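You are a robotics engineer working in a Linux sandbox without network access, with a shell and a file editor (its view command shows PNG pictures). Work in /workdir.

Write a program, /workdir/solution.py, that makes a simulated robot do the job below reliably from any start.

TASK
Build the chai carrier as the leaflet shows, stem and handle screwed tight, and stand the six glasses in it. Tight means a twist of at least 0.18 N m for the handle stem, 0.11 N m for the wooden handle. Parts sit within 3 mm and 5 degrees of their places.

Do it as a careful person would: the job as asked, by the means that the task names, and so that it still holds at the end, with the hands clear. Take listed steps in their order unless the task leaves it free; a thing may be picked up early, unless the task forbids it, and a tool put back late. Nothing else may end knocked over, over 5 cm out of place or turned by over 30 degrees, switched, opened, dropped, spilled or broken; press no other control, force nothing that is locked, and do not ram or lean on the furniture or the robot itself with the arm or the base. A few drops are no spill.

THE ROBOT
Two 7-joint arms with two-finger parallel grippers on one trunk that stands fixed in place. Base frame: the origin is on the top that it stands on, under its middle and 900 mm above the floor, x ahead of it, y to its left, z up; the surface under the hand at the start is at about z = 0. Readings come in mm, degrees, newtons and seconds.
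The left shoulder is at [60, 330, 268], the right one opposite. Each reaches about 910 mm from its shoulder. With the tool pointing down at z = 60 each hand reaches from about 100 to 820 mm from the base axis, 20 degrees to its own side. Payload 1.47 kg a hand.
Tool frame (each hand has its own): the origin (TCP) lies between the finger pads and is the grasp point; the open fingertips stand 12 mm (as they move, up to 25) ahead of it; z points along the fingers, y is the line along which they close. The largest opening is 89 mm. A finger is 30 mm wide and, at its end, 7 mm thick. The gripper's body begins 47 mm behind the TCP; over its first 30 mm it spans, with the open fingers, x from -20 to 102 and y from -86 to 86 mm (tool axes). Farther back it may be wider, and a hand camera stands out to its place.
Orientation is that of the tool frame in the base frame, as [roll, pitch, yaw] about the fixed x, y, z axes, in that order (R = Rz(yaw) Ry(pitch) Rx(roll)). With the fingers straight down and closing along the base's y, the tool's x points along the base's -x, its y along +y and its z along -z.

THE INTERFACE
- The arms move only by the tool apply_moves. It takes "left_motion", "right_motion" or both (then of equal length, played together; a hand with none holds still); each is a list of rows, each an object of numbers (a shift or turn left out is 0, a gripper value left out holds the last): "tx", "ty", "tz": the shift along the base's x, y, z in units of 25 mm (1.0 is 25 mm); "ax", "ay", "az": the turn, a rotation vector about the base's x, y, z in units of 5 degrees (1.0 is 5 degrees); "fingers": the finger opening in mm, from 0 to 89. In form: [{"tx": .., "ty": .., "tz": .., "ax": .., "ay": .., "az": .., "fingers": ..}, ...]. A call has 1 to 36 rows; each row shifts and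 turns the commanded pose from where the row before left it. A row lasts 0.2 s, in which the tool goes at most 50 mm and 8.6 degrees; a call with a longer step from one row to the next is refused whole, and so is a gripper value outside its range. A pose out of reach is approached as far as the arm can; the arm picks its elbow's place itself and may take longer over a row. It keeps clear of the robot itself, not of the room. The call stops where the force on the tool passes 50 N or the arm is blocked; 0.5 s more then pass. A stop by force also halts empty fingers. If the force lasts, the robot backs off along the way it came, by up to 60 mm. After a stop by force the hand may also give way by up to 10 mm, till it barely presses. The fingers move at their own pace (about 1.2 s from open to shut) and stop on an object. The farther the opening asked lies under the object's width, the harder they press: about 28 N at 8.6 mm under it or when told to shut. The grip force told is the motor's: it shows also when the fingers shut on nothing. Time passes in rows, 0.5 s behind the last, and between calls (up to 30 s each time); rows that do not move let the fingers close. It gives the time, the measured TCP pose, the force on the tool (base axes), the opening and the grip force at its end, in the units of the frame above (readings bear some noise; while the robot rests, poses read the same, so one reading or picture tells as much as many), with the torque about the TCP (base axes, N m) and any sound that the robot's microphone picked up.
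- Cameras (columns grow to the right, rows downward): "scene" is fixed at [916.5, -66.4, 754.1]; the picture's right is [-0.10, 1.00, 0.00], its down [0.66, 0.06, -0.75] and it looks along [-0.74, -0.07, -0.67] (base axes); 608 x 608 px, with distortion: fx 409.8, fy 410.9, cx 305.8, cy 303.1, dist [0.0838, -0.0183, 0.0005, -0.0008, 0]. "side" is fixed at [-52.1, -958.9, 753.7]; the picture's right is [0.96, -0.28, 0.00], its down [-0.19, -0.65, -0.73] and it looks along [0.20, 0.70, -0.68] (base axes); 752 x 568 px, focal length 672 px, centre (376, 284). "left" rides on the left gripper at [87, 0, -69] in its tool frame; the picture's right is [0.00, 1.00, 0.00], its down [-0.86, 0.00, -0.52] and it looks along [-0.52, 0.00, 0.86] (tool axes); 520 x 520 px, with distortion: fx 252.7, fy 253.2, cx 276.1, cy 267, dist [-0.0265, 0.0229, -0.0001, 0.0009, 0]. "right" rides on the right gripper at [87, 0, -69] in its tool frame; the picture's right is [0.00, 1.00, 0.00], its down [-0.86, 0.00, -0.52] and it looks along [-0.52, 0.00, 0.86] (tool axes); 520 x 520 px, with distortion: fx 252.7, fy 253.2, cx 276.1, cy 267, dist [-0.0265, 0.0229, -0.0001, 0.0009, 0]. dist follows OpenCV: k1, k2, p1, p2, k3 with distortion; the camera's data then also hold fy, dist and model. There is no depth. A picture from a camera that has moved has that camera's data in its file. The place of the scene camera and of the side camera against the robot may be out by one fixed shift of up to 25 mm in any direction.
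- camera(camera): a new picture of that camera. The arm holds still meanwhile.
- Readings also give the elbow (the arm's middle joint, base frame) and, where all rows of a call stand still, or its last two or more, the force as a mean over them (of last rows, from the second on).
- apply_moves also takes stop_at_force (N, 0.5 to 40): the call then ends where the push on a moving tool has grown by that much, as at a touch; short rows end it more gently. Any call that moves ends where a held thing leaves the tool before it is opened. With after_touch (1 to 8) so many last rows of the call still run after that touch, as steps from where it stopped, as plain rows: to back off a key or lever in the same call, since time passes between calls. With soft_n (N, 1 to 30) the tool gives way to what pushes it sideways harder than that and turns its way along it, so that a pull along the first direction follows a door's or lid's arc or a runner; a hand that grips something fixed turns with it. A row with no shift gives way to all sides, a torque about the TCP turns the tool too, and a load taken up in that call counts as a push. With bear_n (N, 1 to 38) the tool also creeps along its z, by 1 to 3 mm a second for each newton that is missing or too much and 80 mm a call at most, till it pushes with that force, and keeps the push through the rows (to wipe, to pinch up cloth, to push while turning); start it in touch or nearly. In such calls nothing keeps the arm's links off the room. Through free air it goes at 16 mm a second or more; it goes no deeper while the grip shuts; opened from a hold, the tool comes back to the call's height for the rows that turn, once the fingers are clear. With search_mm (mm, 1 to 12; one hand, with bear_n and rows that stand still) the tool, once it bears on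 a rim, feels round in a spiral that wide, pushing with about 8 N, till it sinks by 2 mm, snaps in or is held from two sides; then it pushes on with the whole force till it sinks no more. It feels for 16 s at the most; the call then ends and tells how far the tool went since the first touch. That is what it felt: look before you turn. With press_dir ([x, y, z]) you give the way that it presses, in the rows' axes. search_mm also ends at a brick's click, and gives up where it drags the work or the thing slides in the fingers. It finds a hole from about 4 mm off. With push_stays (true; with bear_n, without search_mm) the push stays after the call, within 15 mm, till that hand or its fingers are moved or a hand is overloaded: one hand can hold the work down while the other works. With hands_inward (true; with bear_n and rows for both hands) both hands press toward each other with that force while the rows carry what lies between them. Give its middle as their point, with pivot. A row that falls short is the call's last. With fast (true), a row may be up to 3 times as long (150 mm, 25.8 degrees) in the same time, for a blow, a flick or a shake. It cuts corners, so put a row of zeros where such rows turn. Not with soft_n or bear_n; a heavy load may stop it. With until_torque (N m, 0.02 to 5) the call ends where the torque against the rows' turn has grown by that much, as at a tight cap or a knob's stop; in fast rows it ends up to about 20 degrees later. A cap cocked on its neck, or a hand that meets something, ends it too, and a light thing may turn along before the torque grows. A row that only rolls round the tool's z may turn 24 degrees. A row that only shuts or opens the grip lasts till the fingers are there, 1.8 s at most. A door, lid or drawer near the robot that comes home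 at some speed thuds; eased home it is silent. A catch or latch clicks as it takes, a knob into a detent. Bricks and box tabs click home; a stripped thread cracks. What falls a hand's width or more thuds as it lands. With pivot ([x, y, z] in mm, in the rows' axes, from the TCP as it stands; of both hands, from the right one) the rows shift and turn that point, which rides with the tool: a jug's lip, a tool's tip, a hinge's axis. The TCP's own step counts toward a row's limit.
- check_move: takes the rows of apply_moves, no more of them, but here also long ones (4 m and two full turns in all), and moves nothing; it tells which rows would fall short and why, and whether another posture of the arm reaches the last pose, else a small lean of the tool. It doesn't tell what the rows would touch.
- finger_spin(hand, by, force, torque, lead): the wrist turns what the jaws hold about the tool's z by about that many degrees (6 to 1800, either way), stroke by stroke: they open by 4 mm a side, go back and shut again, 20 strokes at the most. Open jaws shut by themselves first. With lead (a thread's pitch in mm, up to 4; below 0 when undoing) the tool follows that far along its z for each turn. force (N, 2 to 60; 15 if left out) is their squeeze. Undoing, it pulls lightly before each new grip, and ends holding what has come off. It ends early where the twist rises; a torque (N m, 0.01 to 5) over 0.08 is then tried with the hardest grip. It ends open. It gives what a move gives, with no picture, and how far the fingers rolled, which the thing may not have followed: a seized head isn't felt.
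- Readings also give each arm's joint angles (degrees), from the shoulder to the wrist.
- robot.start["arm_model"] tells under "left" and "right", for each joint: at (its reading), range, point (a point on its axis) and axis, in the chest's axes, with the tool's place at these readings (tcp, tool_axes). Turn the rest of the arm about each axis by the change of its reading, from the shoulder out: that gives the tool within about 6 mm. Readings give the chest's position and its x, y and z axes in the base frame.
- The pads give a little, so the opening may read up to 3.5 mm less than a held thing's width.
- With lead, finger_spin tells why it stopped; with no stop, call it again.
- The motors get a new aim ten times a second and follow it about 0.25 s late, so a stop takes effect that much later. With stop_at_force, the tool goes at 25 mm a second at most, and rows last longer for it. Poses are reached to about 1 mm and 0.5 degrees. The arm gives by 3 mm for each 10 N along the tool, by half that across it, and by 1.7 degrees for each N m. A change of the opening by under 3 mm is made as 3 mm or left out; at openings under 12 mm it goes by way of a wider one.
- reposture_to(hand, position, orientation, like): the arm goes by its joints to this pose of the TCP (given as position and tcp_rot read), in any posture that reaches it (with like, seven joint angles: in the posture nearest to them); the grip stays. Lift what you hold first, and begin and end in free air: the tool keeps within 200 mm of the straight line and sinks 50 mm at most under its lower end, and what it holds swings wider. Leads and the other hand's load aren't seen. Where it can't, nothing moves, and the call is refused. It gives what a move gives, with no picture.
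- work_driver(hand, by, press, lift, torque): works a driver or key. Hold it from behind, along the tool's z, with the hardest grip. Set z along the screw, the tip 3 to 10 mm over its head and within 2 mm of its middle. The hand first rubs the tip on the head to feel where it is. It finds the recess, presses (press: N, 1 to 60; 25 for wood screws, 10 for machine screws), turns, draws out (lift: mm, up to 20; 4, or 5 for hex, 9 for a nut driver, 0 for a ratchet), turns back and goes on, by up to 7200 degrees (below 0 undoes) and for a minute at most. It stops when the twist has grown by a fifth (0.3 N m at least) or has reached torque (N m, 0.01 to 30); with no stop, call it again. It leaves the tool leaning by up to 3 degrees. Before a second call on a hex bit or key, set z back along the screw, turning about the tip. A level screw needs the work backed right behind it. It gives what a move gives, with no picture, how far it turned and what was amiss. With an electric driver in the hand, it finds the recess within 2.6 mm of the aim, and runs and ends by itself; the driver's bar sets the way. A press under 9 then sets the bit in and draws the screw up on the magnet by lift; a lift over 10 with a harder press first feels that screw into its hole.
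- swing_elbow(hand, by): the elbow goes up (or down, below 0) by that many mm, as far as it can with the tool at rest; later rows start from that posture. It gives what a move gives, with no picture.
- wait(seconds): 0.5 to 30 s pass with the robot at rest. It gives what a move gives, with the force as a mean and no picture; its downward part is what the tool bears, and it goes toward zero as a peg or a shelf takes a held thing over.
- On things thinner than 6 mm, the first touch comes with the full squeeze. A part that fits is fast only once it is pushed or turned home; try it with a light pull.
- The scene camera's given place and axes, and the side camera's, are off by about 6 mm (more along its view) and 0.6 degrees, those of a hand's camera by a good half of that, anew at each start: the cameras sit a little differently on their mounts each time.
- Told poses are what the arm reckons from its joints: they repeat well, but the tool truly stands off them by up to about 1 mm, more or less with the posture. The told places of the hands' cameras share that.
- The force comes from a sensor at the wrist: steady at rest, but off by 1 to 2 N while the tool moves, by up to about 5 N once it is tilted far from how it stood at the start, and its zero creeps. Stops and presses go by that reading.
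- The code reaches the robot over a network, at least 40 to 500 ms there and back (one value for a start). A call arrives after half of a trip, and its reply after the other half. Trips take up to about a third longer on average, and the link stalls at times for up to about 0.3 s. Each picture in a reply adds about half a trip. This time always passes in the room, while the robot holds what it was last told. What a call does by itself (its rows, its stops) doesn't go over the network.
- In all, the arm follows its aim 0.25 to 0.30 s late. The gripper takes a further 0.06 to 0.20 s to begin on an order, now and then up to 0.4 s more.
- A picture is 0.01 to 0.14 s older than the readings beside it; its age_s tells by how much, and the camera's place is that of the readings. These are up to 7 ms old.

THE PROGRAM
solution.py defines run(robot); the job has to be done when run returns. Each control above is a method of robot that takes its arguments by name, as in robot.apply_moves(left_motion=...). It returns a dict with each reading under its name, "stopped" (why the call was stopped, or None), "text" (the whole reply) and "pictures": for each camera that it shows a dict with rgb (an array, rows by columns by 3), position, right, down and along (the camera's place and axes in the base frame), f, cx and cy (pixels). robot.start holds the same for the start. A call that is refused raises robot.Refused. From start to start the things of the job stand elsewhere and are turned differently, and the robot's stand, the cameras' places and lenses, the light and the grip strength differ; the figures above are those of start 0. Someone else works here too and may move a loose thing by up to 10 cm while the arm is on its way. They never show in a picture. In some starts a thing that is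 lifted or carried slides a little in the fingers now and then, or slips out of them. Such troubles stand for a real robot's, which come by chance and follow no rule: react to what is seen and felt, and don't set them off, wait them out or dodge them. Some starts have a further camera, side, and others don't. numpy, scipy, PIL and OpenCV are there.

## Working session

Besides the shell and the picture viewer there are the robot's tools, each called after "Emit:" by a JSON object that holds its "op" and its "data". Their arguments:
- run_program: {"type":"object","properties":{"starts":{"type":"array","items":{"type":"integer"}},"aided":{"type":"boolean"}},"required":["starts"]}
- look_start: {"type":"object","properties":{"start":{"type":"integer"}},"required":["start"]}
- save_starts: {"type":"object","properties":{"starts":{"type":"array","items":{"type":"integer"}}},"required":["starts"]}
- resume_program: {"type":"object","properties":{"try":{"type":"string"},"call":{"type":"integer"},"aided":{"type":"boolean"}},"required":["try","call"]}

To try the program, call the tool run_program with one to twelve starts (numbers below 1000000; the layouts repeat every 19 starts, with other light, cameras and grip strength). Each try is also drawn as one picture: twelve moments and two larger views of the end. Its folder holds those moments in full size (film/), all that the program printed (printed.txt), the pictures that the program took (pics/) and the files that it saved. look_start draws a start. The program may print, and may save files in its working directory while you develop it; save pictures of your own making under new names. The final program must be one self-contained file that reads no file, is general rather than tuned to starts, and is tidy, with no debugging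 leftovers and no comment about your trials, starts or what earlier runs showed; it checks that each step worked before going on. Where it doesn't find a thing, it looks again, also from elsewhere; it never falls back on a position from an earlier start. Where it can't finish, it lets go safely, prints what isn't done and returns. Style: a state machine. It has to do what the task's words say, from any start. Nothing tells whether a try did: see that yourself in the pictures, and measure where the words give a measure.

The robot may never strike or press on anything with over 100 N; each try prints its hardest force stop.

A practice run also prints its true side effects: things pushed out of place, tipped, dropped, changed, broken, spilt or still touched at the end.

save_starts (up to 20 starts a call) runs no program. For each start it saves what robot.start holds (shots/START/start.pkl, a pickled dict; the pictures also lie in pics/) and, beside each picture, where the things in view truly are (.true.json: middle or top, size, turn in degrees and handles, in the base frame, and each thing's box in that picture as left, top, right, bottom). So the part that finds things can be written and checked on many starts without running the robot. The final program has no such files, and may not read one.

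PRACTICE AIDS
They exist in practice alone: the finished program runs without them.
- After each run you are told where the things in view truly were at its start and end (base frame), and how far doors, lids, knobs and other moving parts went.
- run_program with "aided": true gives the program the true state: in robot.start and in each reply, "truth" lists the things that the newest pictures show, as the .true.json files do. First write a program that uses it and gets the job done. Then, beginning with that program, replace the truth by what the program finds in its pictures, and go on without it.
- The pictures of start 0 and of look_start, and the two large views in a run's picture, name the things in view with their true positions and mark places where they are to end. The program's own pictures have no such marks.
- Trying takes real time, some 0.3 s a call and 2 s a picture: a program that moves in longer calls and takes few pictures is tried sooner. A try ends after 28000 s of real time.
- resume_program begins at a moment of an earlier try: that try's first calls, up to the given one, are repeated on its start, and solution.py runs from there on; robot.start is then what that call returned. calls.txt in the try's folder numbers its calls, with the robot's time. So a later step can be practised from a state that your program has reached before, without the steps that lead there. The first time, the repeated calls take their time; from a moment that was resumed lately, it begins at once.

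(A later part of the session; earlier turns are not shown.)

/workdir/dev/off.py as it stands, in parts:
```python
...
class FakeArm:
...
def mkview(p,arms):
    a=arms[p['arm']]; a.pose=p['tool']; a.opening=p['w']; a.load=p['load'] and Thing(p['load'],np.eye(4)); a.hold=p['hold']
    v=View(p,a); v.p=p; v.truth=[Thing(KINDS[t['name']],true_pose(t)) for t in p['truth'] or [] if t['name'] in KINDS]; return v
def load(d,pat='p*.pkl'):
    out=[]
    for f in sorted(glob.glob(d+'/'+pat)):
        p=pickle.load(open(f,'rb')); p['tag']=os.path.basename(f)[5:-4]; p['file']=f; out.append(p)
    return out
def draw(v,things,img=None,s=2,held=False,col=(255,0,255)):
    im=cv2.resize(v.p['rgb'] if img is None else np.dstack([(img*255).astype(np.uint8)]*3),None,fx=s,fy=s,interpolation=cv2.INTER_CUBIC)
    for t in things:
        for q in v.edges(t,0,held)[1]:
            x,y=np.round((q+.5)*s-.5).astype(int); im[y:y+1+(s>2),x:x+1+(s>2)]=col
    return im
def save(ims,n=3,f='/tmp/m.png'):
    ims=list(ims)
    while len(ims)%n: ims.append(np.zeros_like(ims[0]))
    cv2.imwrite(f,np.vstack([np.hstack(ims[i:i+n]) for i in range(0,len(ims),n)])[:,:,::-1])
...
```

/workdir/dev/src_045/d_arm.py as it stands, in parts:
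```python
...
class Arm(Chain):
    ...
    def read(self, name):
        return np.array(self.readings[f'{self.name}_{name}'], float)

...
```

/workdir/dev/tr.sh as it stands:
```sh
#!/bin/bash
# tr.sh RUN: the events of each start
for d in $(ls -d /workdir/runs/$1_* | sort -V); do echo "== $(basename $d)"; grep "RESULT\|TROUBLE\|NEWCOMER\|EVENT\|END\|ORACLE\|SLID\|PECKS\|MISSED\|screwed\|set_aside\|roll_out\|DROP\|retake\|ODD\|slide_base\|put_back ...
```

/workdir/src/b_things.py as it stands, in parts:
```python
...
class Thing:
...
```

Emit:
{"op": "run_program", "data": {"starts": [262,263,264,265,266,267], "aided": true}}

```text
start 262: the program ran to its end; ended at 846 s after 440 calls; force stops 0; side effects: none; picture: runs/051_start262/film.png
truly, at the start (base frame, mm): carrier base middle [255.0, -114.0, 39.0], turned -83.0 degrees; glass rack middle [211.0, -417.0, 23.0], turned -94.0 degrees; brass pillar middle [429.0, -280.0, 36.0], turned 90.0 degrees; brass pillar middle [429.0, -320.0, 36.0], turned 90.0 degrees; brass pillar middle [429.0, -360.0, 36.0], turned 90.0 degrees; brass pillar middle [429.0, -400.0, 36.0], turned 90.0 degrees; chai glass middle [261.0, 97.0, 43.0], turned 105.0 degrees; chai glass middle [314.0, 233.0, 43.0], turned 57.0 degrees; chai glass middle [272.0, 357.0, 43.0], turned 153.0 degrees; chai glass middle [77.0, 141.0, 43.0], turned -77.0 degrees; chai glass middle [417.0, -53.0, 43.0], turned -53.0 degrees; chai glass middle [373.0, 82.0, 43.0], turned 102.0 degrees; handle stem middle [401.0, 313.0, 13.0], turned 80.0 degrees; wooden handle middle [429.0, -452.0, 32.0], turned 0.0 degrees; leaflet middle [604.0, 36.0, 133.0], turned -94.0 degrees; watering can middle [650.0, -320.0,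 105.0], turned 160.0 degrees
truly, at the end (base frame, mm): carrier base middle [255.0, -114.0, 39.0], turned -83.0 degrees; glass rack middle [211.0, -417.0, 23.0], turned -94.0 degrees; brass pillar middle [198.0, -240.0, 36.0], turned -95.0 degrees; brass pillar middle [169.0, -6.0, 36.0], turned 95.0 degrees; brass pillar middle [255.0, 38.0, 13.0], turned 162.0 degrees; brass pillar middle [429.0, -400.0, 36.0], turned 90.0 degrees; chai glass middle [261.0, 97.0, 43.0], turned 105.0 degrees; chai glass middle [314.0, 233.0, 43.0], turned 57.0 degrees; chai glass middle [272.0, 357.0, 43.0], turned 153.0 degrees; chai glass middle [77.0, 141.0, 43.0], turned -77.0 degrees; chai glass middle [417.0, -53.0, 43.0], turned -53.0 degrees; chai glass middle [373.0, 82.0, 43.0], turned 102.0 degrees; handle stem middle [170.0, 105.0, 45.0], turned -88.0 degrees; wooden handle middle [429.0, -452.0, 32.0], turned 0.0 degrees; leaflet middle [604.0, 36.0, 133.0], turned -94.0 degrees
Not done: pillar (2), rack (1), stem (1), glass (6), handle (1), tightening the stem, tightening the handle
Last troubles: the fingers have no proper grip on the pillar; the fingers have no proper grip on the pillar; the fingers have no proper grip on the pillar
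troubles 10

start 263: the program ran to its end; ended at 522 s after 319 calls; force stops 0; side effects: none; picture: runs/051_start263/film.png
truly, at the start (base frame, mm): carrier base middle [274.0, -100.0, 39.0], turned -90.0 degrees; glass rack middle [244.0, -421.0, 23.0], turned -80.0 degrees; brass pillar middle [429.0, -280.0, 36.0], turned 90.0 degrees; brass pillar middle [429.0, -320.0, 36.0], turned 90.0 degrees; brass pillar middle [429.0, -360.0, 36.0], turned 90.0 degrees; brass pillar middle [429.0, -400.0, 36.0], turned 90.0 degrees; chai glass middle [207.0, 93.0, 43.0], turned -107.0 degrees; chai glass middle [98.0, -146.0, 43.0], turned 59.0 degrees; chai glass middle [421.0, -86.0, 43.0], turned 4.0 degrees; chai glass middle [371.0, 301.0, 43.0], turned -25.0 degrees; chai glass middle [358.0, 111.0, 43.0], turned 93.0 degrees; chai glass middle [122.0, 210.0, 43.0], turned -116.0 degrees; handle stem middle [293.0, 173.0, 13.0], turned -98.0 degrees; wooden handle middle [429.0, -452.0, 32.0], turned 0.0 degrees; leaflet middle [590.0, 34.0, 133.0], turned -83.0 degrees; parts board middle [429.0, -370.0, 12.0], turned -90.0 degrees
truly, at the end (base frame, mm): carrier base middle [274.0, -100.0, 39.0], turned -90.0 degrees; glass rack middle [274.0, -99.0, 59.0], turned 90.0 degrees; brass pillar middle [346.0, -218.0, 36.0], turned 170.0 degrees; brass pillar middle [202.0, 18.0, 36.0], turned 18.0 degrees; brass pillar middle [346.0, 18.0, 36.0], turned 151.0 degrees; brass pillar middle [202.0, -218.0, 36.0], turned -64.0 degrees; chai glass middle [110.0, 45.0, 43.0], turned -116.0 degrees; chai glass middle [98.0, -146.0, 43.0], turned 59.0 degrees; chai glass middle [421.0, -86.0, 43.0], turned 4.0 degrees; chai glass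 middle [371.0, 301.0, 43.0], turned -25.0 degrees; chai glass middle [358.0, 111.0, 43.0], turned 93.0 degrees; chai glass middle [122.0, 210.0, 43.0], turned -116.0 degrees; handle stem middle [109.0, -44.0, 45.0], turned -23.0 degrees; wooden handle middle [429.0, -452.0, 32.0], turned 0.0 degrees; leaflet middle [590.0, 34.0, 133.0], turned -83.0 degrees; parts board middle [429.0, -370.0, 12.0], turned -90.0 degrees
truly, parts that move: spray bottle trigger turns from 0 (shut) to 20 (open) degrees: -0 at the start, -0 to -0 on the way, -0 at the end
troubles 2

start 264: the program ran to its end; ended at 1338 s after 896 calls; force stops 0; side effects: none; picture: runs/051_start264/film.png
truly, at the start (base frame, mm): carrier base middle [254.0, -256.0, 39.0], turned -88.0 degrees; glass rack middle [145.0, -587.0, 23.0], turned -60.0 degrees; brass pillar middle [377.0, -436.0, 36.0], turned 89.0 degrees; brass pillar middle [377.0, -476.0, 36.0], turned 89.0 degrees; brass pillar middle [377.0, -516.0, 36.0], turned 89.0 degrees; brass pillar middle [376.0, -556.0, 36.0], turned 89.0 degrees; chai glass middle [92.0, -198.0, 43.0], turned -150.0 degrees; chai glass middle [258.0, -64.0, 43.0], turned 12.0 degrees; chai glass middle [273.0, 43.0, 43.0], turned 103.0 degrees; chai glass middle [354.0, -52.0, 43.0], turned 140.0 degrees; chai glass middle [338.0, 133.0, 43.0], turned 34.0 degrees; chai glass middle [133.0, 27.0, 43.0], turned 140.0 degrees; handle stem middle [125.0, -84.0, 13.0], turned 52.0 degrees; wooden handle middle [376.0, -608.0, 32.0], turned -1.0 degrees; leaflet middle [529.0, -69.0, 133.0], turned -90.0 degrees; spray bottle trigger middle [718.0, -144.0, 225.0], turned to -0.0 degrees (shut 0.0, open 20.0)
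truly, at the end (base frame, mm): carrier base middle [304.0, -233.0, 39.0], turned -88.0 degrees; glass rack middle [145.0, -587.0, 23.0], turned -60.0 degrees; brass pillar middle [101.0, -102.0, 7.0], turned -103.0 degrees; brass pillar middle [386.0, -479.0, 36.0], turned 87.0 degrees; brass pillar middle [384.0, -519.0, 36.0], turned 87.0 degrees; brass pillar middle [382.0, -559.0, 36.0], turned 87.0 degrees; chai glass middle [92.0, -198.0, 43.0], turned -150.0 degrees; chai glass middle [258.0, -64.0, 43.0], turned 12.0 degrees; chai glass middle [273.0, 43.0, 43.0], turned 103.0 degrees; chai glass middle [354.0, -52.0, 43.0], turned 140.0 degrees; chai glass middle [338.0, 133.0, 43.0], turned 34.0 degrees; chai glass middle [133.0, 27.0, 43.0], turned 140.0 degrees; handle stem middle [260.0, 195.0, 45.0], turned 58.0 degrees; wooden handle middle [380.0, -610.0, 32.0], turned -3.0 degrees; leaflet middle [529.0, -69.0, 133.0], turned -90.0 degrees; spray bottle trigger middle [718.0, -144.0, 225.0], turned to -0.0 degrees (shut 0.0, open 20.0)
truly, parts that move: spray bottle trigger turns from 0 (shut) to 20 (open) degrees: -0 at the start, -0 to -0 on the way, -0 at the end
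troubles 4

start 265: the program ran to its end; ended at 736 s after 424 calls; force stops 0; side effects: none; picture: runs/051_start265/film.png
truly, at the start (base frame, mm): carrier base middle [255.0, -117.0, 39.0], turned 169.0 degrees; glass rack middle [255.0, -385.0, 23.0], turned -77.0 degrees; brass pillar middle [429.0, -280.0, 36.0], turned 90.0 degrees; brass pillar middle [429.0, -320.0, 36.0], turned 90.0 degrees; brass pillar middle [429.0, -360.0, 36.0], turned 90.0 degrees; brass pillar middle [429.0, -400.0, 36.0], turned 90.0 degrees; chai glass middle [236.0, 109.0, 43.0], turned -179.0 degrees; chai glass middle [116.0, 50.0, 43.0], turned 38.0 degrees; chai glass middle [366.0, 122.0, 43.0], turned 179.0 degrees; chai glass middle [122.0, 215.0, 43.0], turned 45.0 degrees; chai glass middle [247.0, 285.0, 43.0], turned 82.0 degrees; chai glass middle [370.0, 221.0, 43.0], turned 111.0 degrees; handle stem middle [262.0, 189.0, 13.0], turned 146.0 degrees; wooden handle middle [429.0, -452.0, 32.0], turned 0.0 degrees; leaflet middle [580.0, 134.0, 133.0], turned -90.0 degrees; spray bottle trigger middle [767.0, 6.0, 225.0], turned to -0.0 degrees (shut 0.0, open 20.0)
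truly, at the end (base frame, mm): carrier base middle [254.0, -118.0, 39.0], turned 169.0 degrees; glass rack middle [254.0, -118.0, 59.0], turned -11.0 degrees; brass pillar middle [355.0, -212.0, 36.0], turned 80.0 degrees; brass pillar middle [124.0, -165.0, 36.0], turned -59.0 degrees; brass pillar middle [152.0, -24.0, 36.0], turned -166.0 degrees; brass pillar middle [384.0, -71.0, 36.0], turned 52.0 degrees; chai glass middle [306.0, 46.0, 43.0], turned 100.0 degrees; chai glass middle [116.0, 50.0, 43.0], turned 38.0 degrees; chai glass middle [366.0, 122.0, 43.0], turned 179.0 degrees; chai glass middle [122.0, 215.0, 43.0], turned 45.0 degrees; chai glass middle [247.0, 285.0, 43.0], turned 82.0 degrees; chai glass middle [370.0, 221.0, 43.0], turned 111.0 degrees; handle stem middle [244.0, 151.0, 45.0], turned -111.0 degrees; wooden handle middle [429.0, -452.0, 32.0], turned 0.0 degrees; parts board middle [429.0, -370.0, 12.0], turned -90.0 degrees; plate rest middle [253.0, -386.0, 10.0], turned -77.0 degrees
truly, parts that move: spray bottle trigger turns from 0 (shut) to 20 (open) degrees: -0 at the start, -0 to -0 on the way, -0 at the end
troubles 4

start 266: the program ran to its end; ended at 629 s after 333 calls; force stops 0; side effects: none; picture: runs/051_start266/film.png
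truly, at the start (base frame, mm): carrier base middle [274.0, -200.0, 39.0], turned -90.0 degrees; glass rack middle [235.0, -527.0, 23.0], turned -101.0 degrees; brass pillar middle [429.0, -380.0, 36.0], turned 90.0 degrees; brass pillar middle [429.0, -420.0, 36.0], turned 90.0 degrees; brass pillar middle [429.0, -460.0, 36.0], turned 90.0 degrees; brass pillar middle [429.0, -500.0, 36.0], turned 90.0 degrees; chai glass middle [25.0, -160.0, 43.0], turned -34.0 degrees; chai glass middle [417.0, -12.0, 43.0], turned 159.0 degrees; chai glass middle [178.0, -12.0, 43.0], turned -57.0 degrees; chai glass middle [397.0, 263.0, 43.0], turned 88.0 degrees; chai glass middle [278.0, 202.0, 43.0], turned 43.0 degrees; chai glass middle [322.0, 101.0, 43.0], turned -10.0 degrees; handle stem middle [420.0, -199.0, 13.0], turned 58.0 degrees; wooden handle middle [429.0, -552.0, 32.0], turned 0.0 degrees; leaflet middle [591.0, -21.0, 133.0], turned -91.0 degrees; parts board middle [429.0, -470.0, 12.0], turned -90.0 degrees
truly, at the end (base frame, mm): carrier base middle [274.0, -200.0, 39.0], turned -90.0 degrees; glass rack middle [273.0, -201.0, 59.0], turned 90.0 degrees; brass pillar middle [202.0, -83.0, 36.0], turned 81.0 degrees; brass pillar middle [345.0, -319.0, 36.0], turned 36.0 degrees; brass pillar middle [202.0, -319.0, 36.0], turned 168.0 degrees; brass pillar middle [346.0, -82.0, 36.0], turned 173.0 degrees; chai glass middle [25.0, -160.0, 43.0], turned -34.0 degrees; chai glass middle [417.0, -12.0, 43.0], turned 159.0 degrees; chai glass middle [178.0, -12.0, 43.0], turned -57.0 degrees; chai glass middle [397.0, 263.0, 43.0], turned 88.0 degrees; chai glass middle [278.0, 202.0, 43.0], turned 43.0 degrees; chai glass middle [322.0, 101.0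, 43.0], turned -10.0 degrees; handle stem middle [274.0, 16.0, 45.0], turned -82.0 degrees; wooden handle middle [428.0, -552.0, 32.0], turned 1.0 degrees; parts board middle [427.0, -470.0, 12.0], turned -89.0 degrees; plate rest middle [234.0, -528.0, 10.0], turned -101.0 degrees
truly, parts that move: spray bottle trigger turns from 0 (shut) to 20 (open) degrees: -0 at the start, -0 to -0 on the way, -0 at the end
troubles 3

start 267: the program ran to its end; ended at 1221 s after 620 calls; force stops 0; side effects: none; picture: runs/051_start267/film.png
truly, at the start (base frame, mm): carrier base middle [206.0, -34.0, 39.0], turned -173.0 degrees; glass rack middle [222.0, -336.0, 23.0], turned -91.0 degrees; brass pillar middle [429.0, -180.0, 36.0], turned 90.0 degrees; brass pillar middle [429.0, -220.0, 36.0], turned 90.0 degrees; brass pillar middle [429.0, -260.0, 36.0], turned 90.0 degrees; brass pillar middle [429.0, -300.0, 36.0], turned 90.0 degrees; chai glass middle [396.0, 74.0, 43.0], turned 90.0 degrees; chai glass middle [301.0, 186.0, 43.0], turned -166.0 degrees; chai glass middle [186.0, 291.0, 43.0], turned 4.0 degrees; chai glass middle [387.0, 257.0, 43.0], turned 81.0 degrees; chai glass middle [375.0, 359.0, 43.0], turned 23.0 degrees; chai glass middle [276.0, 308.0, 43.0], turned 96.0 degrees; handle stem middle [110.0, 147.0, 13.0], turned 11.0 degrees; wooden handle middle [429.0, -352.0, 32.0], turned 0.0 degrees; leaflet middle [587.0, 226.0, 133.0], turned -85.0 degrees; parts board middle [429.0, -270.0, 12.0], turned -90.0 degrees
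truly, at the end (base frame, mm): carrier base middle [218.0, -35.0, 39.0], turned 179.0 degrees; glass rack middle [217.0, -35.0, 59.0], turned 179.0 degrees; brass pillar middle [101.0, 40.0, 36.0], turned 9.0 degrees; brass pillar middle [334.0, -109.0, 36.0], turned 25.0 degrees; brass pillar middle [98.0, -104.0, 36.0], turned -125.0 degrees; brass pillar middle [337.0, 34.0, 36.0], turned -128.0 degrees; chai glass middle [396.0, 74.0, 43.0], turned 90.0 degrees; chai glass middle [409.0, -61.0, 43.0], turned -22.0 degrees; chai glass middle [186.0, 291.0, 43.0], turned 4.0 degrees; chai glass middle [387.0, 257.0, 43.0], turned 81.0 degrees; chai glass middle [375.0, 359.0, 43.0], turned 23.0 degrees; chai glass middle [276.0, 308.0, 43.0], turned 96.0 degrees; handle stem middle [199.0, 136.0, 45.0], turned -53.0 degrees; wooden handle middle [429.0, -352.0, 32.0], turned 0.0 degrees; plate rest middle [221.0, -334.0, 10.0], turned -92.0 degrees; parts board middle [429.0, -270.0, 12.0], turned -90.0 degrees
troubles 8
```

```bash
cd /workdir; dev/tr.sh 051 130 | grep -v "refusals\|EVENT apply_moves None" | cut -c1-130 | head -150
```

```text
== 051_start262
  71.2 set_aside stem[402. 314.  13.]
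 141.1 DROP: slide 15 lean 30
 157.7   lowered 16.7 SLID [0.1 0.1] F [ 1.1 -1.7  1.3]
 166.3   PECKS [0.6 0.7]
 196.4 DROP pillar against board [ 380.3 -283.3    1.5]
 201.2 TROUBLE in fit_part : injected drop
 243.8   ODD pillar [397.0, -298.0, 19.0] yaw -115.0 tilt 55 miss 1 pic 23
 313.1 DROP pillar against base [253.7  35.9   1.5]
 317.8 TROUBLE in fit_part : injected drop
 361.8   ODD pillar [255.0, 38.0, 13.0] yaw 162.0 tilt 71 miss 23 pic 33
 388.2 DROP: slide 17 lean 30
 390.8 TROUBLE in grasp : the fingers have no proper grip on the pillar
 429.5   ODD pillar [255.0, 38.0, 13.0] yaw 162.0 tilt 71 miss 23 pic 40
 446.8 TROUBLE in grasp : the fingers have no proper grip on the pillar
 494.7   ODD pillar [255.0, 38.0, 13.0] yaw 162.0 tilt 71 miss 23 pic 47
 511.8 TROUBLE in grasp : the fingers have no proper grip on the pillar
 559.1   ODD pillar [255.0, 38.0, 13.0] yaw 162.0 tilt 71 miss 23 pic 54
 577.0 TROUBLE in grasp : the fingers have no proper grip on the pillar
 625.8   ODD pillar [255.0, 38.0, 13.0] yaw 162.0 tilt 71 miss 23 pic 61
 643.7 TROUBLE in grasp : the fingers have no proper grip on the pillar
 692.9   ODD pillar [255.0, 38.0, 13.0] yaw 162.0 tilt 71 miss 23 pic 68
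 710.8 TROUBLE in grasp : the fingers have no proper grip on the pillar
 759.3   ODD pillar [255.0, 38.0, 13.0] yaw 162.0 tilt 71 miss 23 pic 75
 778.2 TROUBLE in grasp : the fingers have no proper grip on the pillar
 824.6   ODD pillar [255.0, 38.0, 13.0] yaw 162.0 tilt 71 miss 23 pic 82
 842.5 TROUBLE in grasp : the fingers have no proper grip on the pillar
 845.8 END troubles 10 real 952 cpu 83
== 051_start263
  60.7 set_aside stem[293. 171.  13.]
 104.2 set_aside stem[245. 180.  13.]
 163.5 DROP: slide 11 lean 30
 177.1   lowered 11.2 SLID [0.2 0.4] F [-0.5 -0.1  0.2]
 207.9 DROP pillar against board [ 377.9 -314.6    1.5]
 212.2 TROUBLE in fit_part : injected drop
 250.8   ODD pillar [393.0, -332.0, 18.0] yaw -146.0 tilt 60 miss 1 pic 25
 287.1   lowered 3.6 SLID [-0.4 -0. ] F [-0.4 -0.3  0.7]
 304.3 DROP: slide 14 lean 15
 318.3   lowered 14.0 SLID [0.3 0.5] F [-0.1  0.1 -0.1]
 357.7 DROP pillar against base [312.9  61.6   1.5]
 362.2 TROUBLE in fit_part : injected drop
 398.3 set_aside glass[206.  92.  42.] 
 521.4 END troubles 2 real 672 cpu 46
== 051_start264
  63.2 slide_base [ 303.1 -232.5   -0. ]
  92.5 set_aside stem[126. -83.  13.]
 163.0 DROP: slide 16 lean 15
 176.7   lowered 15.9 SLID [ 0.4 -0.7] F [ 0.   0.3 -0.6]
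 246.0   PECKS None
 404.4   PECKS None
 521.4   PECKS None
 523.1 TROUBLE in insert : the pillar does not go in
 523.1 put_back right
 602.0 DROP: slide 15 lean 15
 625.3   lowered 14.4 SLID [0.1 0.1] F [1.3 0.  0.5]
 682.0   PECKS None
 793.0   PECKS None
 901.4   PECKS None
 903.2 TROUBLE in insert : the pillar does not go in
 903.2 put_back right
 971.7   PECKS None
1074.5   PECKS None
1180.2   PECKS None
1181.9 TROUBLE in insert : the pillar does not go in
1181.9 put_back right
1251.7   ODD pillar [117.0, -94.0, 30.0] yaw -119.0 tilt 0 miss 6 pic 33
1295.0   lowered 4.4 SLID [-0.   0.1] F [ 0.1  0.1 -0.2]
1295.0 DROP pillar against board [ 70.6 -94.1   1.5]
1299.6 TROUBLE in fit_part : injected drop
1337.5 END troubles 4 real 1854 cpu 43
== 051_start265
  66.8 set_aside stem[261. 189.  13.]
 115.2 set_aside stem[261. 189.  13.]
 151.9 set_aside stem[215.  90.  13.]
 207.8 DROP: slide 19 lean 30
 220.4   lowered 18.4 SLID [ 0.4 -0.2] F [0.  0.  0.8]
 232.3   PECKS [ 0.4 -1.1]
 269.8 DROP pillar against board [ 377.5 -311.7    1.5]
 274.2 TROUBLE in fit_part : injected drop
 330.6 DROP: slide 18 lean 30
 345.3   lowered 18.0 SLID [0.1 0.2] F [-1.3 -0.5  1.3]
 380.1 DROP pillar against base [ 403.3 -134.4    1.5]
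 384.5 TROUBLE in fit_part : injected drop
 425.9   ODD pillar [404.0, -141.0, 13.0] yaw 100.0 tilt 72 miss 7 pic 37
 483.0 TROUBLE in fit_part : the carrier is not where it was
 523.5   ODD pillar [124.0, -165.0, 36.0] yaw -59.0 tilt 180 miss 1 pic 46
 523.5   ODD pillar [404.0, -141.0, 13.0] yaw 100.0 tilt 72 miss 9 pic 46
 523.5 set_aside pillar[ 395. -141.   15.]
 646.2   EVENT apply_moves stopped in row 4 (right hand): the held thing left the tool; the commanded pose is now the measured one
 646.2 TROUBLE in fit_part : stopped in row 4 (right hand): the held thing left the tool; the commanded pose is now the measured o
 685.9   ODD pillar [124.0, -165.0, 36.0] yaw -59.0 tilt 180 miss 1 pic 62
 736.0 END troubles 4 real 907 cpu 66
== 051_start266
  65.4 set_aside stem[ 420. -199.   13.]
 111.3 set_aside stem[185. 120.  13.]
 207.2 DROP pillar against board [ 383.1 -341.9    1.5]
 211.9 TROUBLE in fit_part : injected drop
 276.8 DROP: slide 12 lean 30
 291.8   lowered 11.3 SLID [0.  0.2] F [-0.1  0.1  1. ]
 330.7 DROP pillar against base [ 372.9 -163.5    1.5]
 335.5 TROUBLE in fit_part : injected drop
 399.3 DROP: slide 17 lean 30
 415.0   lowered 17.4 SLID [0.4 0.5] F [-0.2  0.1  0.8]
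 427.7   PECKS [ 2.3 -0.1]
 527.8 TROUBLE in fit_part : the carrier is not where it was
 628.6 END troubles 3 real 779 cpu 52
== 051_start267
  75.6 slide_base [218.  -32.7   0. ]
 114.9 set_aside stem[111. 147.  13.]
 180.4 DROP pillar against base [258.7  82.5   1.5]
 185.6 TROUBLE in fit_part : injected drop
 263.8 DROP pillar against board [ 382.4 -235.5    1.5]
 268.9 TROUBLE in fit_part : injected drop
 315.3   ODD pillar [303.0, 96.0, 7.0] yaw -161.0 tilt 90 miss 5 pic 28
 315.3   ODD pillar [392.0, -236.0, 17.0] yaw 123.0 tilt 61 miss 1 pic 28
 347.9 TROUBLE in fit_part : the carrier is not where it was
 347.9 put_back right
 417.8   ODD pillar [392.0, -236.0, 17.0] yaw 123.0 tilt 61 miss 1 pic 37
 450.0 TROUBLE in fit_part : the carrier is not where it was
 450.0 put_back right
 520.2   ODD pillar [392.0, -237.0, 17.0] yaw 123.0 tilt 61 miss 1 pic 46
 552.9 TROUBLE in fit_part : the carrier is not where it was
 552.9 put_back right
 623.2   ODD pillar [392.0, -237.0, 17.0] yaw 123.0 tilt 61 miss 1 pic 55
 674.3 TROUBLE in fit_part : the carrier is not where it was
 724.1   ODD pillar [303.0, 96.0, 7.0] yaw -161.0 tilt 90 miss 5 pic 64
 740.6 DROP: slide 20 lean 30
 756.1   lowered 19.9 SLID [-0.4  0.4] F [ 1.3 -0.3  1.5]
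 793.8 DROP: slide 9 lean 30
 814.3   lowered 9.5 SLID [ 0.6 -0.1] F [-0.6  0.6  0.8]
 832.8   PECKS [0.5 1.7]
 838.2 set_aside glass[302. 186.  42.] 
 988.2   lowered -5.7 SLID [0.2 0. ] F [ 0.2 -1.   2.2]
 988.2 TROUBLE in insert : the rack finds nothing beneath it
 988.2 put_back right
1002.8   lowered -2.5 SLID [-0.3 -0.3] F [-0.5 -0.8  0.2]
1053.4   ODD pillar [101.0, 40.0, 36.0] yaw 8.0 tilt 180 miss 1 pic 87
1089.8   inspect [76.5  0.  27.2] w 41.9 true-est(tool) [  0.4   1.  -14.9] tilt 1 est tilt 0.3 MISSED
1098.2   lowered -5.8 SLID [-0.3  0.2] F [-0.4  0.  -0.4]
1098.2 TROUBLE in insert : the rack finds nothing beneath it
1098.2 put_back right
1111.2   lowered -5.8 SLID [-0.   0.3] F [ 0.2  0.1 -0.4]
1164.3   ODD pillar [101.0, 40.0, 36.0] yaw 8.0 tilt 180 miss 1 pic 99
1220.6 END troubles 8 real 1438 cpu 101
```

```bash
cd /workdir/runs; sed -n '/ 1[5-9][0-9]\.[0-9] /p' 051_start264/log.txt | cut -c1-170 | head -20; awk '$1>170 && $1<200' 051_start264/moves.txt | cut -c1-150; echo; awk '$1>960 && $1<1225' 051_start267/log.txt | cut -c1-170
```

```text
  83.8   grasped w 7.9 hold [-0.3  0.  69.5] F [-0.4  1.8  0.2] q [ 48.2 -46.6 -40.5 177.6 -39.2  48.5  29.5]
 158.3   picture 15 grasp
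 158.3   follow pillar[ 378. -437.   36.] moved [ -2.7 -10.3] true-est [ 2.  11.1  0. ] yaw 89.0 est 68.9 tilt 0 score 0.36 seen 1.00
 163.0 DROP: slide 16 lean 15
 165.5   grasped w 14.0 hold [-12.3   0.   47.1] F [ 0.4  0.1 -1. ] q [ -25.1   -6.3   -1.8  153.7   25.2   36.8 -116.6]
 170.6   picture 16 carry
 170.6   follow base[ 303. -233.   39.] moved [ 0.1 -0.9] true-est [-0.2  0.4  0. ] yaw -88.0 est 91.7 tilt 0 score 0.76 seen 0.95
 176.7   lowered 15.9 SLID [ 0.4 -0.7] F [ 0.   0.3 -0.6]
 604.5   grasped w 14.0 hold [-12.2   0.   46.9] F [ 0.9  0.  -1.3] q [ -21.5   -5.7   -5.5  153.2   23.7   37.5 -120.1]
 170.6 reposture_to right 0 {} [ 378.4 -348.2  179.7] w 14.0 F [ 0.3  0.1 -1.3] T [-0.01, 0.02, 0.01] q [ -9.8 -30.6  -1.8 155.4  17.1  51.9 -83.4]  
 172.8 apply_moves right 4 {} [ 370.1 -345.4  112.4] w 14.0 F [ 0.   0.6 -1.3] T [-0.07, -0.01, 0.0] q [ -6.8 -23.6  -3.  162.5  21.3  37.9 -88.1]  
 174.5 apply_moves right 5 {'stop_at_force': 3} [ 370.4 -345.6   88.7] w 14.0 F [ 0.5  0.1 -1.3] T [-0.01, 0.04, 0.01] q [ -5.  -18.8  -4.1 163.5  24.
 176.7 apply_moves right 15 {'stop_at_force': 3} [ 371.  -345.9   80.6] w 14.0 F [ 0.   0.3 -0.6] T [0.04, -0.01, 0.0] q [ -4.2 -16.9  -4.6 163.6  25.
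 179.6 apply_moves right 4 {} [ 370.4 -346.1   63.8] w 14.0 F [ 0.2  0.1 -0.7] T [0.0, 0.01, 0.01] q [ -2.4 -13.3  -5.6 164.   29.2  27.  -95.5]  
 180.6 apply_moves right 1 {} [ 371.1 -345.3   67.7] w 14.0 F [ 0.2  0.4 -1.3] T [-0.04, 0.0, -0.01] q [ -2.6 -14.1  -5.3 163.9  28.4  27.7 -94.7]  
 183.3 apply_moves right 10 {} [ 378.7 -348.7   64.1] w 14.0 F [-1.8  0.4  4.5] T [0.07, 0.03, 0.01] q [ -2.2 -11.5  -6.1 162.3  29.6  27.  -96.3]  
 184.2 apply_moves right 1 {} [ 377.8 -349.4   66.6] w 14.0 F [ 0.   0.4 -1.5] T [-0.03, -0.02, -0.02] q [ -2.6 -12.3  -5.9 162.4  28.6  27.6 -95.4]  
 186.0 apply_moves right 5 {} [ 378.1 -350.5   64.2] w 14.0 F [-1.3 -0.1  4. ] T [-0.05, 0.04, 0.0] q [ -2.3 -11.7  -6.3 162.4  29.5  27.  -96.4]  
 186.9 apply_moves right 1 {} [ 377.1 -349.9   66.6] w 14.0 F [ 0.1  0.1 -1.8] T [0.01, -0.03, 0.0] q [ -2.6 -12.4  -6.  162.5  28.6  27.7 -95.5]  
 188.7 apply_moves right 5 {} [ 379.8 -349.9   64.1] w 14.0 F [-1.8  0.8  4.2] T [0.07, 0.02, 0.02] q [ -2.1 -11.3  -6.3 162.   29.6  27.1 -96.5]  
 189.7 apply_moves right 1 {} [ 378.2 -349.9   66.5] w 14.0 F [ 0.3  0.3 -1.6] T [-0.03, 0.01, 0.0] q [ -2.5 -12.2  -6.1 162.3  28.6  27.6 -95.5]  
 191.4 apply_moves right 5 {} [ 380.4 -348.9   64. ] w 14.0 F [-1.7  0.6  4.4] T [0.1, 0.03, 0.02] q [ -2.  -11.2  -6.3 161.9  29.7  27.  -96.4]  
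 192.4 apply_moves right 1 {} [ 378.6 -349.    66.7] w 14.0 F [ 0.3  0.  -1.5] T [0.02, 0.0, 0.01] q [ -2.4 -12.1  -6.  162.3  28.6  27.6 -95.4]  
 194.1 apply_moves right 5 {} [ 379.9 -347.9   63.8] w 14.0 F [-1.4  2.1  6.2] T [0.16, 0.04, 0.04] q [ -1.7 -11.3  -6.4 162.1  30.1  27.  -96.6]  
 195.1 apply_moves right 1 {} [ 378.7 -348.1   66.6] w 14.0 F [ 0.   0.1 -1.3] T [-0.01, -0.04, 0.0] q [ -2.2 -12.2  -5.9 162.3  28.7  27.5 -95.2]  
 196.8 apply_moves right 5 {} [ 378.8 -348.3   63.8] w 14.0 F [-1.8  1.2  6.4] T [0.07, 0.03, 0.02] q [ -1.7 -11.6  -6.4 162.4  29.8  26.9 -96.4]  
 197.8 apply_moves right 1 {} [ 377.4 -348.1   66.6] w 14.0 F [ 0.4  0.1 -1.2] T [-0.01, 0.02, 0.0] q [ -2.2 -12.4  -6.  162.5  28.6  27.5 -95.2]  
 199.6 apply_moves right 5 {} [ 378.2 -349.4   63.9] w 14.0 F [-2.3  0.8  6.5] T [0.08, 0.05, 0.02] q [ -1.8 -11.6  -6.5 162.4  29.7  27.  -96.5]  

 964.0   grasped w 43.6 hold [72.6  0.  39.6] F [-0.1  0.9  0.6] q [ 32.9 -21.7   7.2 175.6 -19.   41.1 146.8]
 979.8   picture 81 inspect
 979.8   inspect [72.6  0.  39.6] w 43.6 true-est(tool) [ 0.8 -0.3 -0.6] tilt 0 est tilt 0.2 
 988.2   lowered -5.7 SLID [0.2 0. ] F [ 0.2 -1.   2.2]
 988.2 TROUBLE in insert : the rack finds nothing beneath it
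 988.2 recover
 988.2 put_back right
1002.8   lowered -2.5 SLID [-0.3 -0.3] F [-0.5 -0.8  0.2]
1010.1 survey
1031.0   follow base[218. -34.  39.] moved [ 0.2 -2.2] true-est [ 0.1  1.3 -0. ] yaw 179.0 est -1.2 tilt 0 score 0.61 seen 1.00
1053.4   follow base[218. -36.  39.] moved [-0.2  0.8] true-est [ 0.3  0.6 -0. ] yaw 179.0 est -1.2 tilt 0 score 0.63 seen 1.00
1053.4   parts True base[218. -36.  39.] pillar[ 334. -110.   36.]* pillar[  98. -105.   36.]* pillar[337.  34.  36.]* pillar[101.  39.  36.]* rack[ 235. -336.   23.] han
1053.4   ODD pillar [101.0, 40.0, 36.0] yaw 8.0 tilt 180 miss 1 pic 87
1053.4 fit_part
1067.0   follow base[218. -36.  39.] moved [-0.2  1.4] true-est [ 0.4 -0.9 -0. ] yaw 179.0 est -1.4 tilt 0 score 0.72 seen 1.00
1067.0   shows pillar[ 334. -109.   36.] True score 0.40 [-0.3  0.2  0. ] true-est [ 0.2  0.  -0. ] yaw 25.0 est -121.4 tilt 0
1067.0   shows pillar[  98. -103.   36.] True score 0.31 [ 0.2 -0.1  0. ] true-est [ 0.2 -1.8 -0. ] yaw -125.0 est 28.6 tilt 0
1067.0   shows pillar[337.  35.  36.] True score 0.41 [ 0.3 -0.5  0. ] true-est [-0.3 -0.9 -0. ] yaw -128.0 est -91.4 tilt 0
1067.0   shows pillar[101.  41.  36.] True score 0.42 [-0.6  0.6  0. ] true-est [-0.4 -0.8 -0. ] yaw 8.0 est 13.6 tilt 180
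1071.5   picture 91 fetch
1071.5   follow base[218. -34.  39.] moved [-0.2 -0. ] true-est [ 0.6 -0.9 -0. ] yaw 179.0 est -1.4 tilt 0 score 0.71 seen 0.85
1071.5 grasp rack[ 235. -336.   23.] plan(92,right,g42)
1076.2   picture 92 grasp
1076.2   follow rack[ 235. -336.   23.] moved [0.1 0.9] true-est [0.5 0.1 0. ] yaw 89.0 est 88.4 tilt 0 score 0.64 seen 0.83
1083.7   grasped w 42.5 hold [76.5  0.  27.2] F [ 0.3 -0.3  0.6] q [ 54.4 -30.7 -35.3 177.7 -42.2  40.9 150.8]
1089.8   picture 93 inspect
1089.8   inspect [76.5  0.  27.2] w 41.9 true-est(tool) [  0.4   1.  -14.9] tilt 1 est tilt 0.3 MISSED
1098.2   lowered -5.8 SLID [-0.3  0.2] F [-0.4  0.  -0.4]
1098.2 TROUBLE in insert : the rack finds nothing beneath it
1098.2 recover
1098.2 put_back right
1111.2   lowered -5.8 SLID [-0.   0.3] F [ 0.2  0.1 -0.4]
1118.7 survey
1141.9   follow base[217. -34.  39.] moved [ 0.7 -2.1] true-est [-0.1  1.2 -0. ] yaw 179.0 est -1.2 tilt 0 score 0.61 seen 1.00
1164.3   follow base[218. -36.  39.] moved [-0.3  0.6] true-est [ 0.2  0.6 -0. ] yaw 179.0 est -1.3 tilt 0 score 0.64 seen 1.00
1164.3   parts True base[218. -36.  39.] pillar[ 334. -110.   36.]* pillar[  98. -105.   36.]* pillar[337.  34.  36.]* pillar[101.  39.  36.]* rack[ 235. -331.   23.] han
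1164.3   ODD pillar [101.0, 40.0, 36.0] yaw 8.0 tilt 180 miss 1 pic 99
1164.3 fit_part
1177.2   follow base[218. -36.  39.] moved [-0.2  1.5] true-est [ 0.4 -0.9 -0. ] yaw 179.0 est -1.4 tilt 0 score 0.72 seen 1.00
1177.2   shows pillar[ 334. -109.   36.] True score 0.40 [-0.3  0.4  0. ] true-est [ 0.2  0.  -0. ] yaw 25.0 est -121.4 tilt 0
1177.2   shows pillar[  98. -103.   36.] True score 0.30 [ 0.1 -0.2  0. ] true-est [ 0.2 -1.8 -0. ] yaw -125.0 est 28.6 tilt 0
1177.2   shows pillar[337.  35.  36.] True score 0.42 [ 0.3 -0.5  0. ] true-est [-0.3 -0.9 -0. ] yaw -128.0 est -91.4 tilt 0
1177.2   shows pillar[101.  41.  36.] True score 0.45 [-0.4  0.6  0. ] true-est [-0.4 -0.8 -0. ] yaw 8.0 est 13.6 tilt 180
1181.9   picture 103 fetch
1181.9   follow base[218. -34.  39.] moved [-0.3  0.1] true-est [ 0.7 -1.  -0. ] yaw 179.0 est -1.5 tilt 0 score 0.70 seen 0.85
1181.9 grasp rack[ 235. -331.   23.] plan(91,right,g42)
1186.7   picture 104 grasp
1186.7   follow rack[ 235. -331.   23.] moved [-0.2  1.4] true-est [-0.3 -1.   0. ] yaw 89.0 est 88.5 tilt 0 score 0.65 seen 0.82
1194.0   grasped w 42.5 hold [76.3  0.  27.5] F [ 0.6 -0.3  1.3] q [ 55.9 -29.9 -35.2 177.2 -41.3  40.6 151.5]
1200.2   picture 105 inspect
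1200.2   inspect [76.3  0.  27.5] w 42.5 true-est(tool) [ 0.1  1.5 -0.4] tilt 0 est tilt 0.0 
1208.3   lowered -0.7  [0.1 0.1] F [-0.2 -0.2 -0.2]
1215.0   inserted off [0. 0.] F [ 0.1 -0.2 -0.4] T [-0.02, 0.14, 0.02]
1220.6   picture 106 confirm
1220.6   follow deck[217. -34.  31.] moved [-0.9  0.1]  score 0.57 seen 0.61
1220.6   shows rack[216. -34.  59.] True score 0.57 [0.1 0.1 0.2] true-est [ 0.6 -1.2 -0. ] yaw 179.0 est 178.4 tilt 0
1220.6 END troubles 8 real 1438 cpu 101
```

```bash
cd /workdir/runs; awk '($1>958 && $1<1011) || ($1>1076 && $1<1112)' 051_start267/moves.txt | cut -c1-135; cd ..; export OMP_NUM_THREADS=1; cat > /tmp/a.py <<'EOF'
exec(open('/workdir/dev/off.py').read())
ims=[]
for f in '051_start267/p081','051_start267/p093','051_start267/p105','051_start264/p015':
    p=pickle.load(open(glob.glob('/workdir/runs/'+f+'*')[0],'rb')); arms={p['arm']:FakeArm(p['arm'])}; arms[p['arm']].mount=p['mount']; v=mkview(p,arms)
    ims.append(draw(v,[Thing('rack',p['tool']@p['hold'])] if p['load'] else [t for t in v.truth if t.kind=='pillar'],s=1,held=True))
save(ims,2)
EOF
python /tmp/a.py; cd runs; grep -h "follow pillar" 03[4-9]*/log.txt 04*/log.txt 05*/log.txt | python3 -c "
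import sys,re,numpy as np
E=[]
for l in sys.stdin:
    m=re.search(r'moved \[(.*?)\] true-est \[(.*?)\].*tilt (\d+) score (\S+)',l)
    if m and int(m.group(3))<5: E.append((np.hypot(*map(float,m.group(2).split()[:2])),np.hypot(*map(float,m.group(1).split())),float(m.group(4))))
E=np.array(E); print(len(E),np.percentile(E[:,0],[50,90,99]).round(1),E[np.argsort(-E[:,0])[:8]].round(2).tolist()); print('moved',np.percentile(E[:,1],[50,90,99,100]).round(1))"
```

```text
 959.5 apply_moves right 5 {} [ 224.6 -253.4   74.9] w 59.6 F [0.2 0.5 0.6] T [-0.08, 0.08, 0.02] q [ 36.5 -33.5   5.2 173.7 -14.7  54.
 962.3 apply_moves right 9 {'stop_at_force': 7} [ 224.2 -253.1   32.4] w 59.6 F [0.  0.5 0.6] T [-0.08, 0.02, 0.03] q [ 32.9 -21.6   7.
 964.0 apply_moves right 1 {} [ 224.  -253.3   32.2] w 43.6 F [-0.1  0.9  0.6] T [-0.04, 0.01, 0.03] q [ 32.9 -21.7   7.2 175.6 -19.   
 966.3 apply_moves right 7 {} [ 238.2 -253.5   52.6] w 43.6 F [ 0.2  0.5 -0.4] T [0.01, 0.06, 0.01] q [ 32.3 -25.1   5.9 173.2 -18.   4
 968.0 apply_moves right 4 {} [ 237.4 -253.5  169. ] w 43.6 F [ 0.3  0.4 -0.4] T [0.02, 0.09, 0.0] q [ 36.  -45.4   4.4 163.2 -12.3  75
 970.6 reposture_to right 0 {} [ 257.8 -217.7  212.7] w 43.6 F [ 0.2  0.6 -0.5] T [-0.06, 0.12, 0.01] q [ 36.3 -41.3   3.8 153.5  -9.  
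 973.1 reposture_to right 0 {} [ 277.  -184.3  257.3] w 43.6 F [-0.2  0.1 -0.8] T [-0.08, 0.07, 0.02] q [ 37.9 -37.7   2.2 144.1  -6.4 
 975.6 reposture_to right 0 {} [ 293.5 -154.   302.1] w 43.6 F [ 0.  -0.2 -0.2] T [-0.07, 0.0, 0.02] q [ 38.5 -33.9   1.2 134.7  -3.2  
 978.0 reposture_to right 0 {} [ 309.4 -125.2  348.2] w 43.6 F [-0.2  0.  -0.2] T [-0.03, -0.09, 0.03] q [  40.1  -30.2   -0.6  125.2  
 979.8 reposture_to right 0 {} [299.3 -36.4 169.7] w 43.6 F [ 0.9 -0.7  0.3] T [0.05, 0.0, -0.02] q [  43.5   -2.2   -0.4  128.5   14.6
 982.4 apply_moves right 3 {} [299.5 -45.1 137.9] w 43.6 F [ 0.7 -0.9  0.4] T [0.09, -0.02, -0.02] q [  42.9   -0.4   -0.5  132.2   15.
 984.3 apply_moves right 5 {'stop_at_force': 3} [299.8 -45.  114.2] w 43.6 F [ 0.8 -0.8  0.4] T [0.07, -0.02, -0.02] q [  42.9    2.2  
 988.2 apply_moves right 15 {'stop_at_force': 3} [299.5 -44.9  84.7] w 43.2 F [ 0.2 -1.   2.2] T [0.08, 0.14, -0.01] q [  42.7    5.8  
 990.9 apply_moves right 9 {} [299.7 -45.  170.4] w 43.2 F [ 1.2 -0.7  0.3] T [0.07, 0.03, -0.03] q [  41.8   -3.3    0.3  129.6   14.4
 993.0 reposture_to right 0 {} [ 334.6 -281.2  188.9] w 43.2 F [ 0.2 -1.   0.1] T [-0.01, -0.02, -0.01] q [  -0.7  -24.3    0.   146.2 
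 994.9 reposture_to right 0 {} [ 233.3 -416.8  169.2] w 43.2 F [-0.4 -0.8  0.2] T [-0.07, -0.02, 0.0] q [ -40.9  -45.    -2.7  162.9   
 997.0 apply_moves right 4 {} [ 234.1 -417.3   80. ] w 43.2 F [-0.5 -1.   0. ] T [-0.05, -0.04, -0.01] q [ -37.7  -31.6   -4.5  171.6  
 998.9 apply_moves right 5 {'stop_at_force': 3} [ 233.5 -417.    55.7] w 43.2 F [-0.2 -1.   0.1] T [-0.05, 0.01, 0.01] q [ -37.4  -25.6
1002.8 apply_moves right 15 {'stop_at_force': 3} [ 233.5 -417.3   29.9] w 43.2 F [-0.5 -0.8  0.2] T [-0.07, -0.02, -0.01] q [ -34.9  -1
1005.0 apply_moves right 4 {} [ 233.4 -416.8   53.2] w 59.9 F [-0.4 -0.7  1.1] T [0.0, -0.02, -0.02] q [ -36.7  -25.2   -4.4  173.    1
1006.7 apply_moves right 4 {} [ 233.3 -416.3  169.4] w 59.9 F [-0.6 -0.8  1.1] T [0.01, -0.04, -0.02] q [ -40.3  -45.3   -3.4  163.1   
1008.8 apply_moves right 4 {} [ 233.8 -417.2  193.7] w 70.0 F [-0.6 -0.7  1.1] T [0.01, -0.04, -0.02] q [ -40.   -46.6   -3.8  159.8   
1010.1 apply_moves right 2 {} [ 233.9 -417.3  239.8] w 70.0 F [-0.4 -0.7  1.4] T [-0.01, -0.02, -0.01] q [ -40.4  -48.    -3.5  153.   
1076.2 reposture_to right 0 {} [ 237.7 -256.1  170. ] w 59.9 F [0.1 0.  0.9] T [-0.04, 0.05, 0.02] q [ 58.3 -58.6 -23.3 165.7 -26.9  79
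1079.2 apply_moves right 5 {} [ 237.9 -255.1   75.8] w 59.9 F [0.3 0.4 0.4] T [-0.1, 0.07, 0.0] q [ 55.5 -44.8 -32.1 175.8 -36.9  56.8 
1081.9 apply_moves right 9 {'stop_at_force': 7} [ 237.7 -255.    33.5] w 59.9 F [0.3 0.1 0.4] T [-0.05, 0.08, 0.01] q [ 54.5 -30.5 -35.
1083.7 apply_moves right 1 {} [ 237.7 -255.    33.7] w 42.5 F [ 0.3 -0.3  0.6] T [-0.03, -0.01, -0.03] q [ 54.4 -30.7 -35.3 177.7 -42.2
1085.6 apply_moves right 5 {} [ 238.2 -254.7   54.1] w 42.5 F [ 0.2  0.  -0.7] T [0.04, 0.06, 0.0] q [ 55.1 -38.5 -34.4 177.1 -40.1  49
1087.3 apply_moves right 4 {} [ 238.2 -255.   169.7] w 42.5 F [ 0.1 -0.1 -0.7] T [0.06, 0.04, 0.0] q [ 58.5 -58.3 -23.5 165.6 -27.   79
1089.8 reposture_to right 0 {} [137.1 -32.1 170.2] w 41.9 F [-0.2 -0.2 -0.6] T [0.0, 0.1, 0.01] q [ 79.3 -29.7   2.1 155.1 -10.7  53.6 
1092.3 apply_moves right 3 {} [137.5 -22.4 139.9] w 41.9 F [-0.5  0.  -0.6] T [-0.04, 0.07, 0.01] q [ 78.1 -23.9   3.4 156.3 -11.8  46.
1094.2 apply_moves right 5 {'stop_at_force': 3} [137.6 -23.2 115.9] w 41.9 F [-0.5 -0.2 -0.4] T [-0.02, 0.07, 0.02] q [ 77.1 -20.5   4.
1098.2 apply_moves right 15 {'stop_at_force': 3} [137.2 -22.8  85.7] w 41.9 F [-0.4  0.  -0.4] T [-0.05, 0.08, 0.01] q [ 75.5 -15.3   5
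1100.9 apply_moves right 9 {} [137.2 -23.6 170.4] w 41.9 F [-0.4 -0.1 -0.7] T [-0.03, 0.06, 0.01] q [ 78.9 -27.6   2.8 153.7 -10.8  53.
1103.2 reposture_to right 0 {} [ 238.2 -255.4  170.2] w 41.9 F [-0.1  0.4 -0.6] T [0.0, 0.02, 0.0] q [ 58.2 -58.4 -23.5 165.6 -26.8  79
1105.3 apply_moves right 4 {} [ 237.9 -255.1   81.3] w 41.9 F [ 0.5 -0.3 -0.6] T [0.09, 0.09, 0.0] q [ 55.7 -46.5 -31.4 175.5 -36.4  58
1107.2 apply_moves right 5 {'stop_at_force': 3} [ 238.3 -254.6   57.9] w 41.9 F [ 0.5  0.1 -0.4] T [0.05, 0.1, -0.01] q [ 54.9 -39.4 -3
1111.2 apply_moves right 15 {'stop_at_force': 3} [ 237.8 -254.7   27.7] w 41.9 F [ 0.2  0.1 -0.4] T [0.05, 0.07, 0.0] q [ 54.5 -27.9 -3
309 [1.2 2.2 2.9] [[11.88, 11.09, 0.35], [11.28, 10.65, 0.36], [2.95, 2.3, 0.68], [2.94, 0.41, 0.65], [2.9, 3.1, 0.47], [2.75, 1.48, 0.72], [2.73, 2.0, 0.69], [2.69, 4.21, 0.59]]
moved [ 1.1  2.2  3.9 11.1]
```

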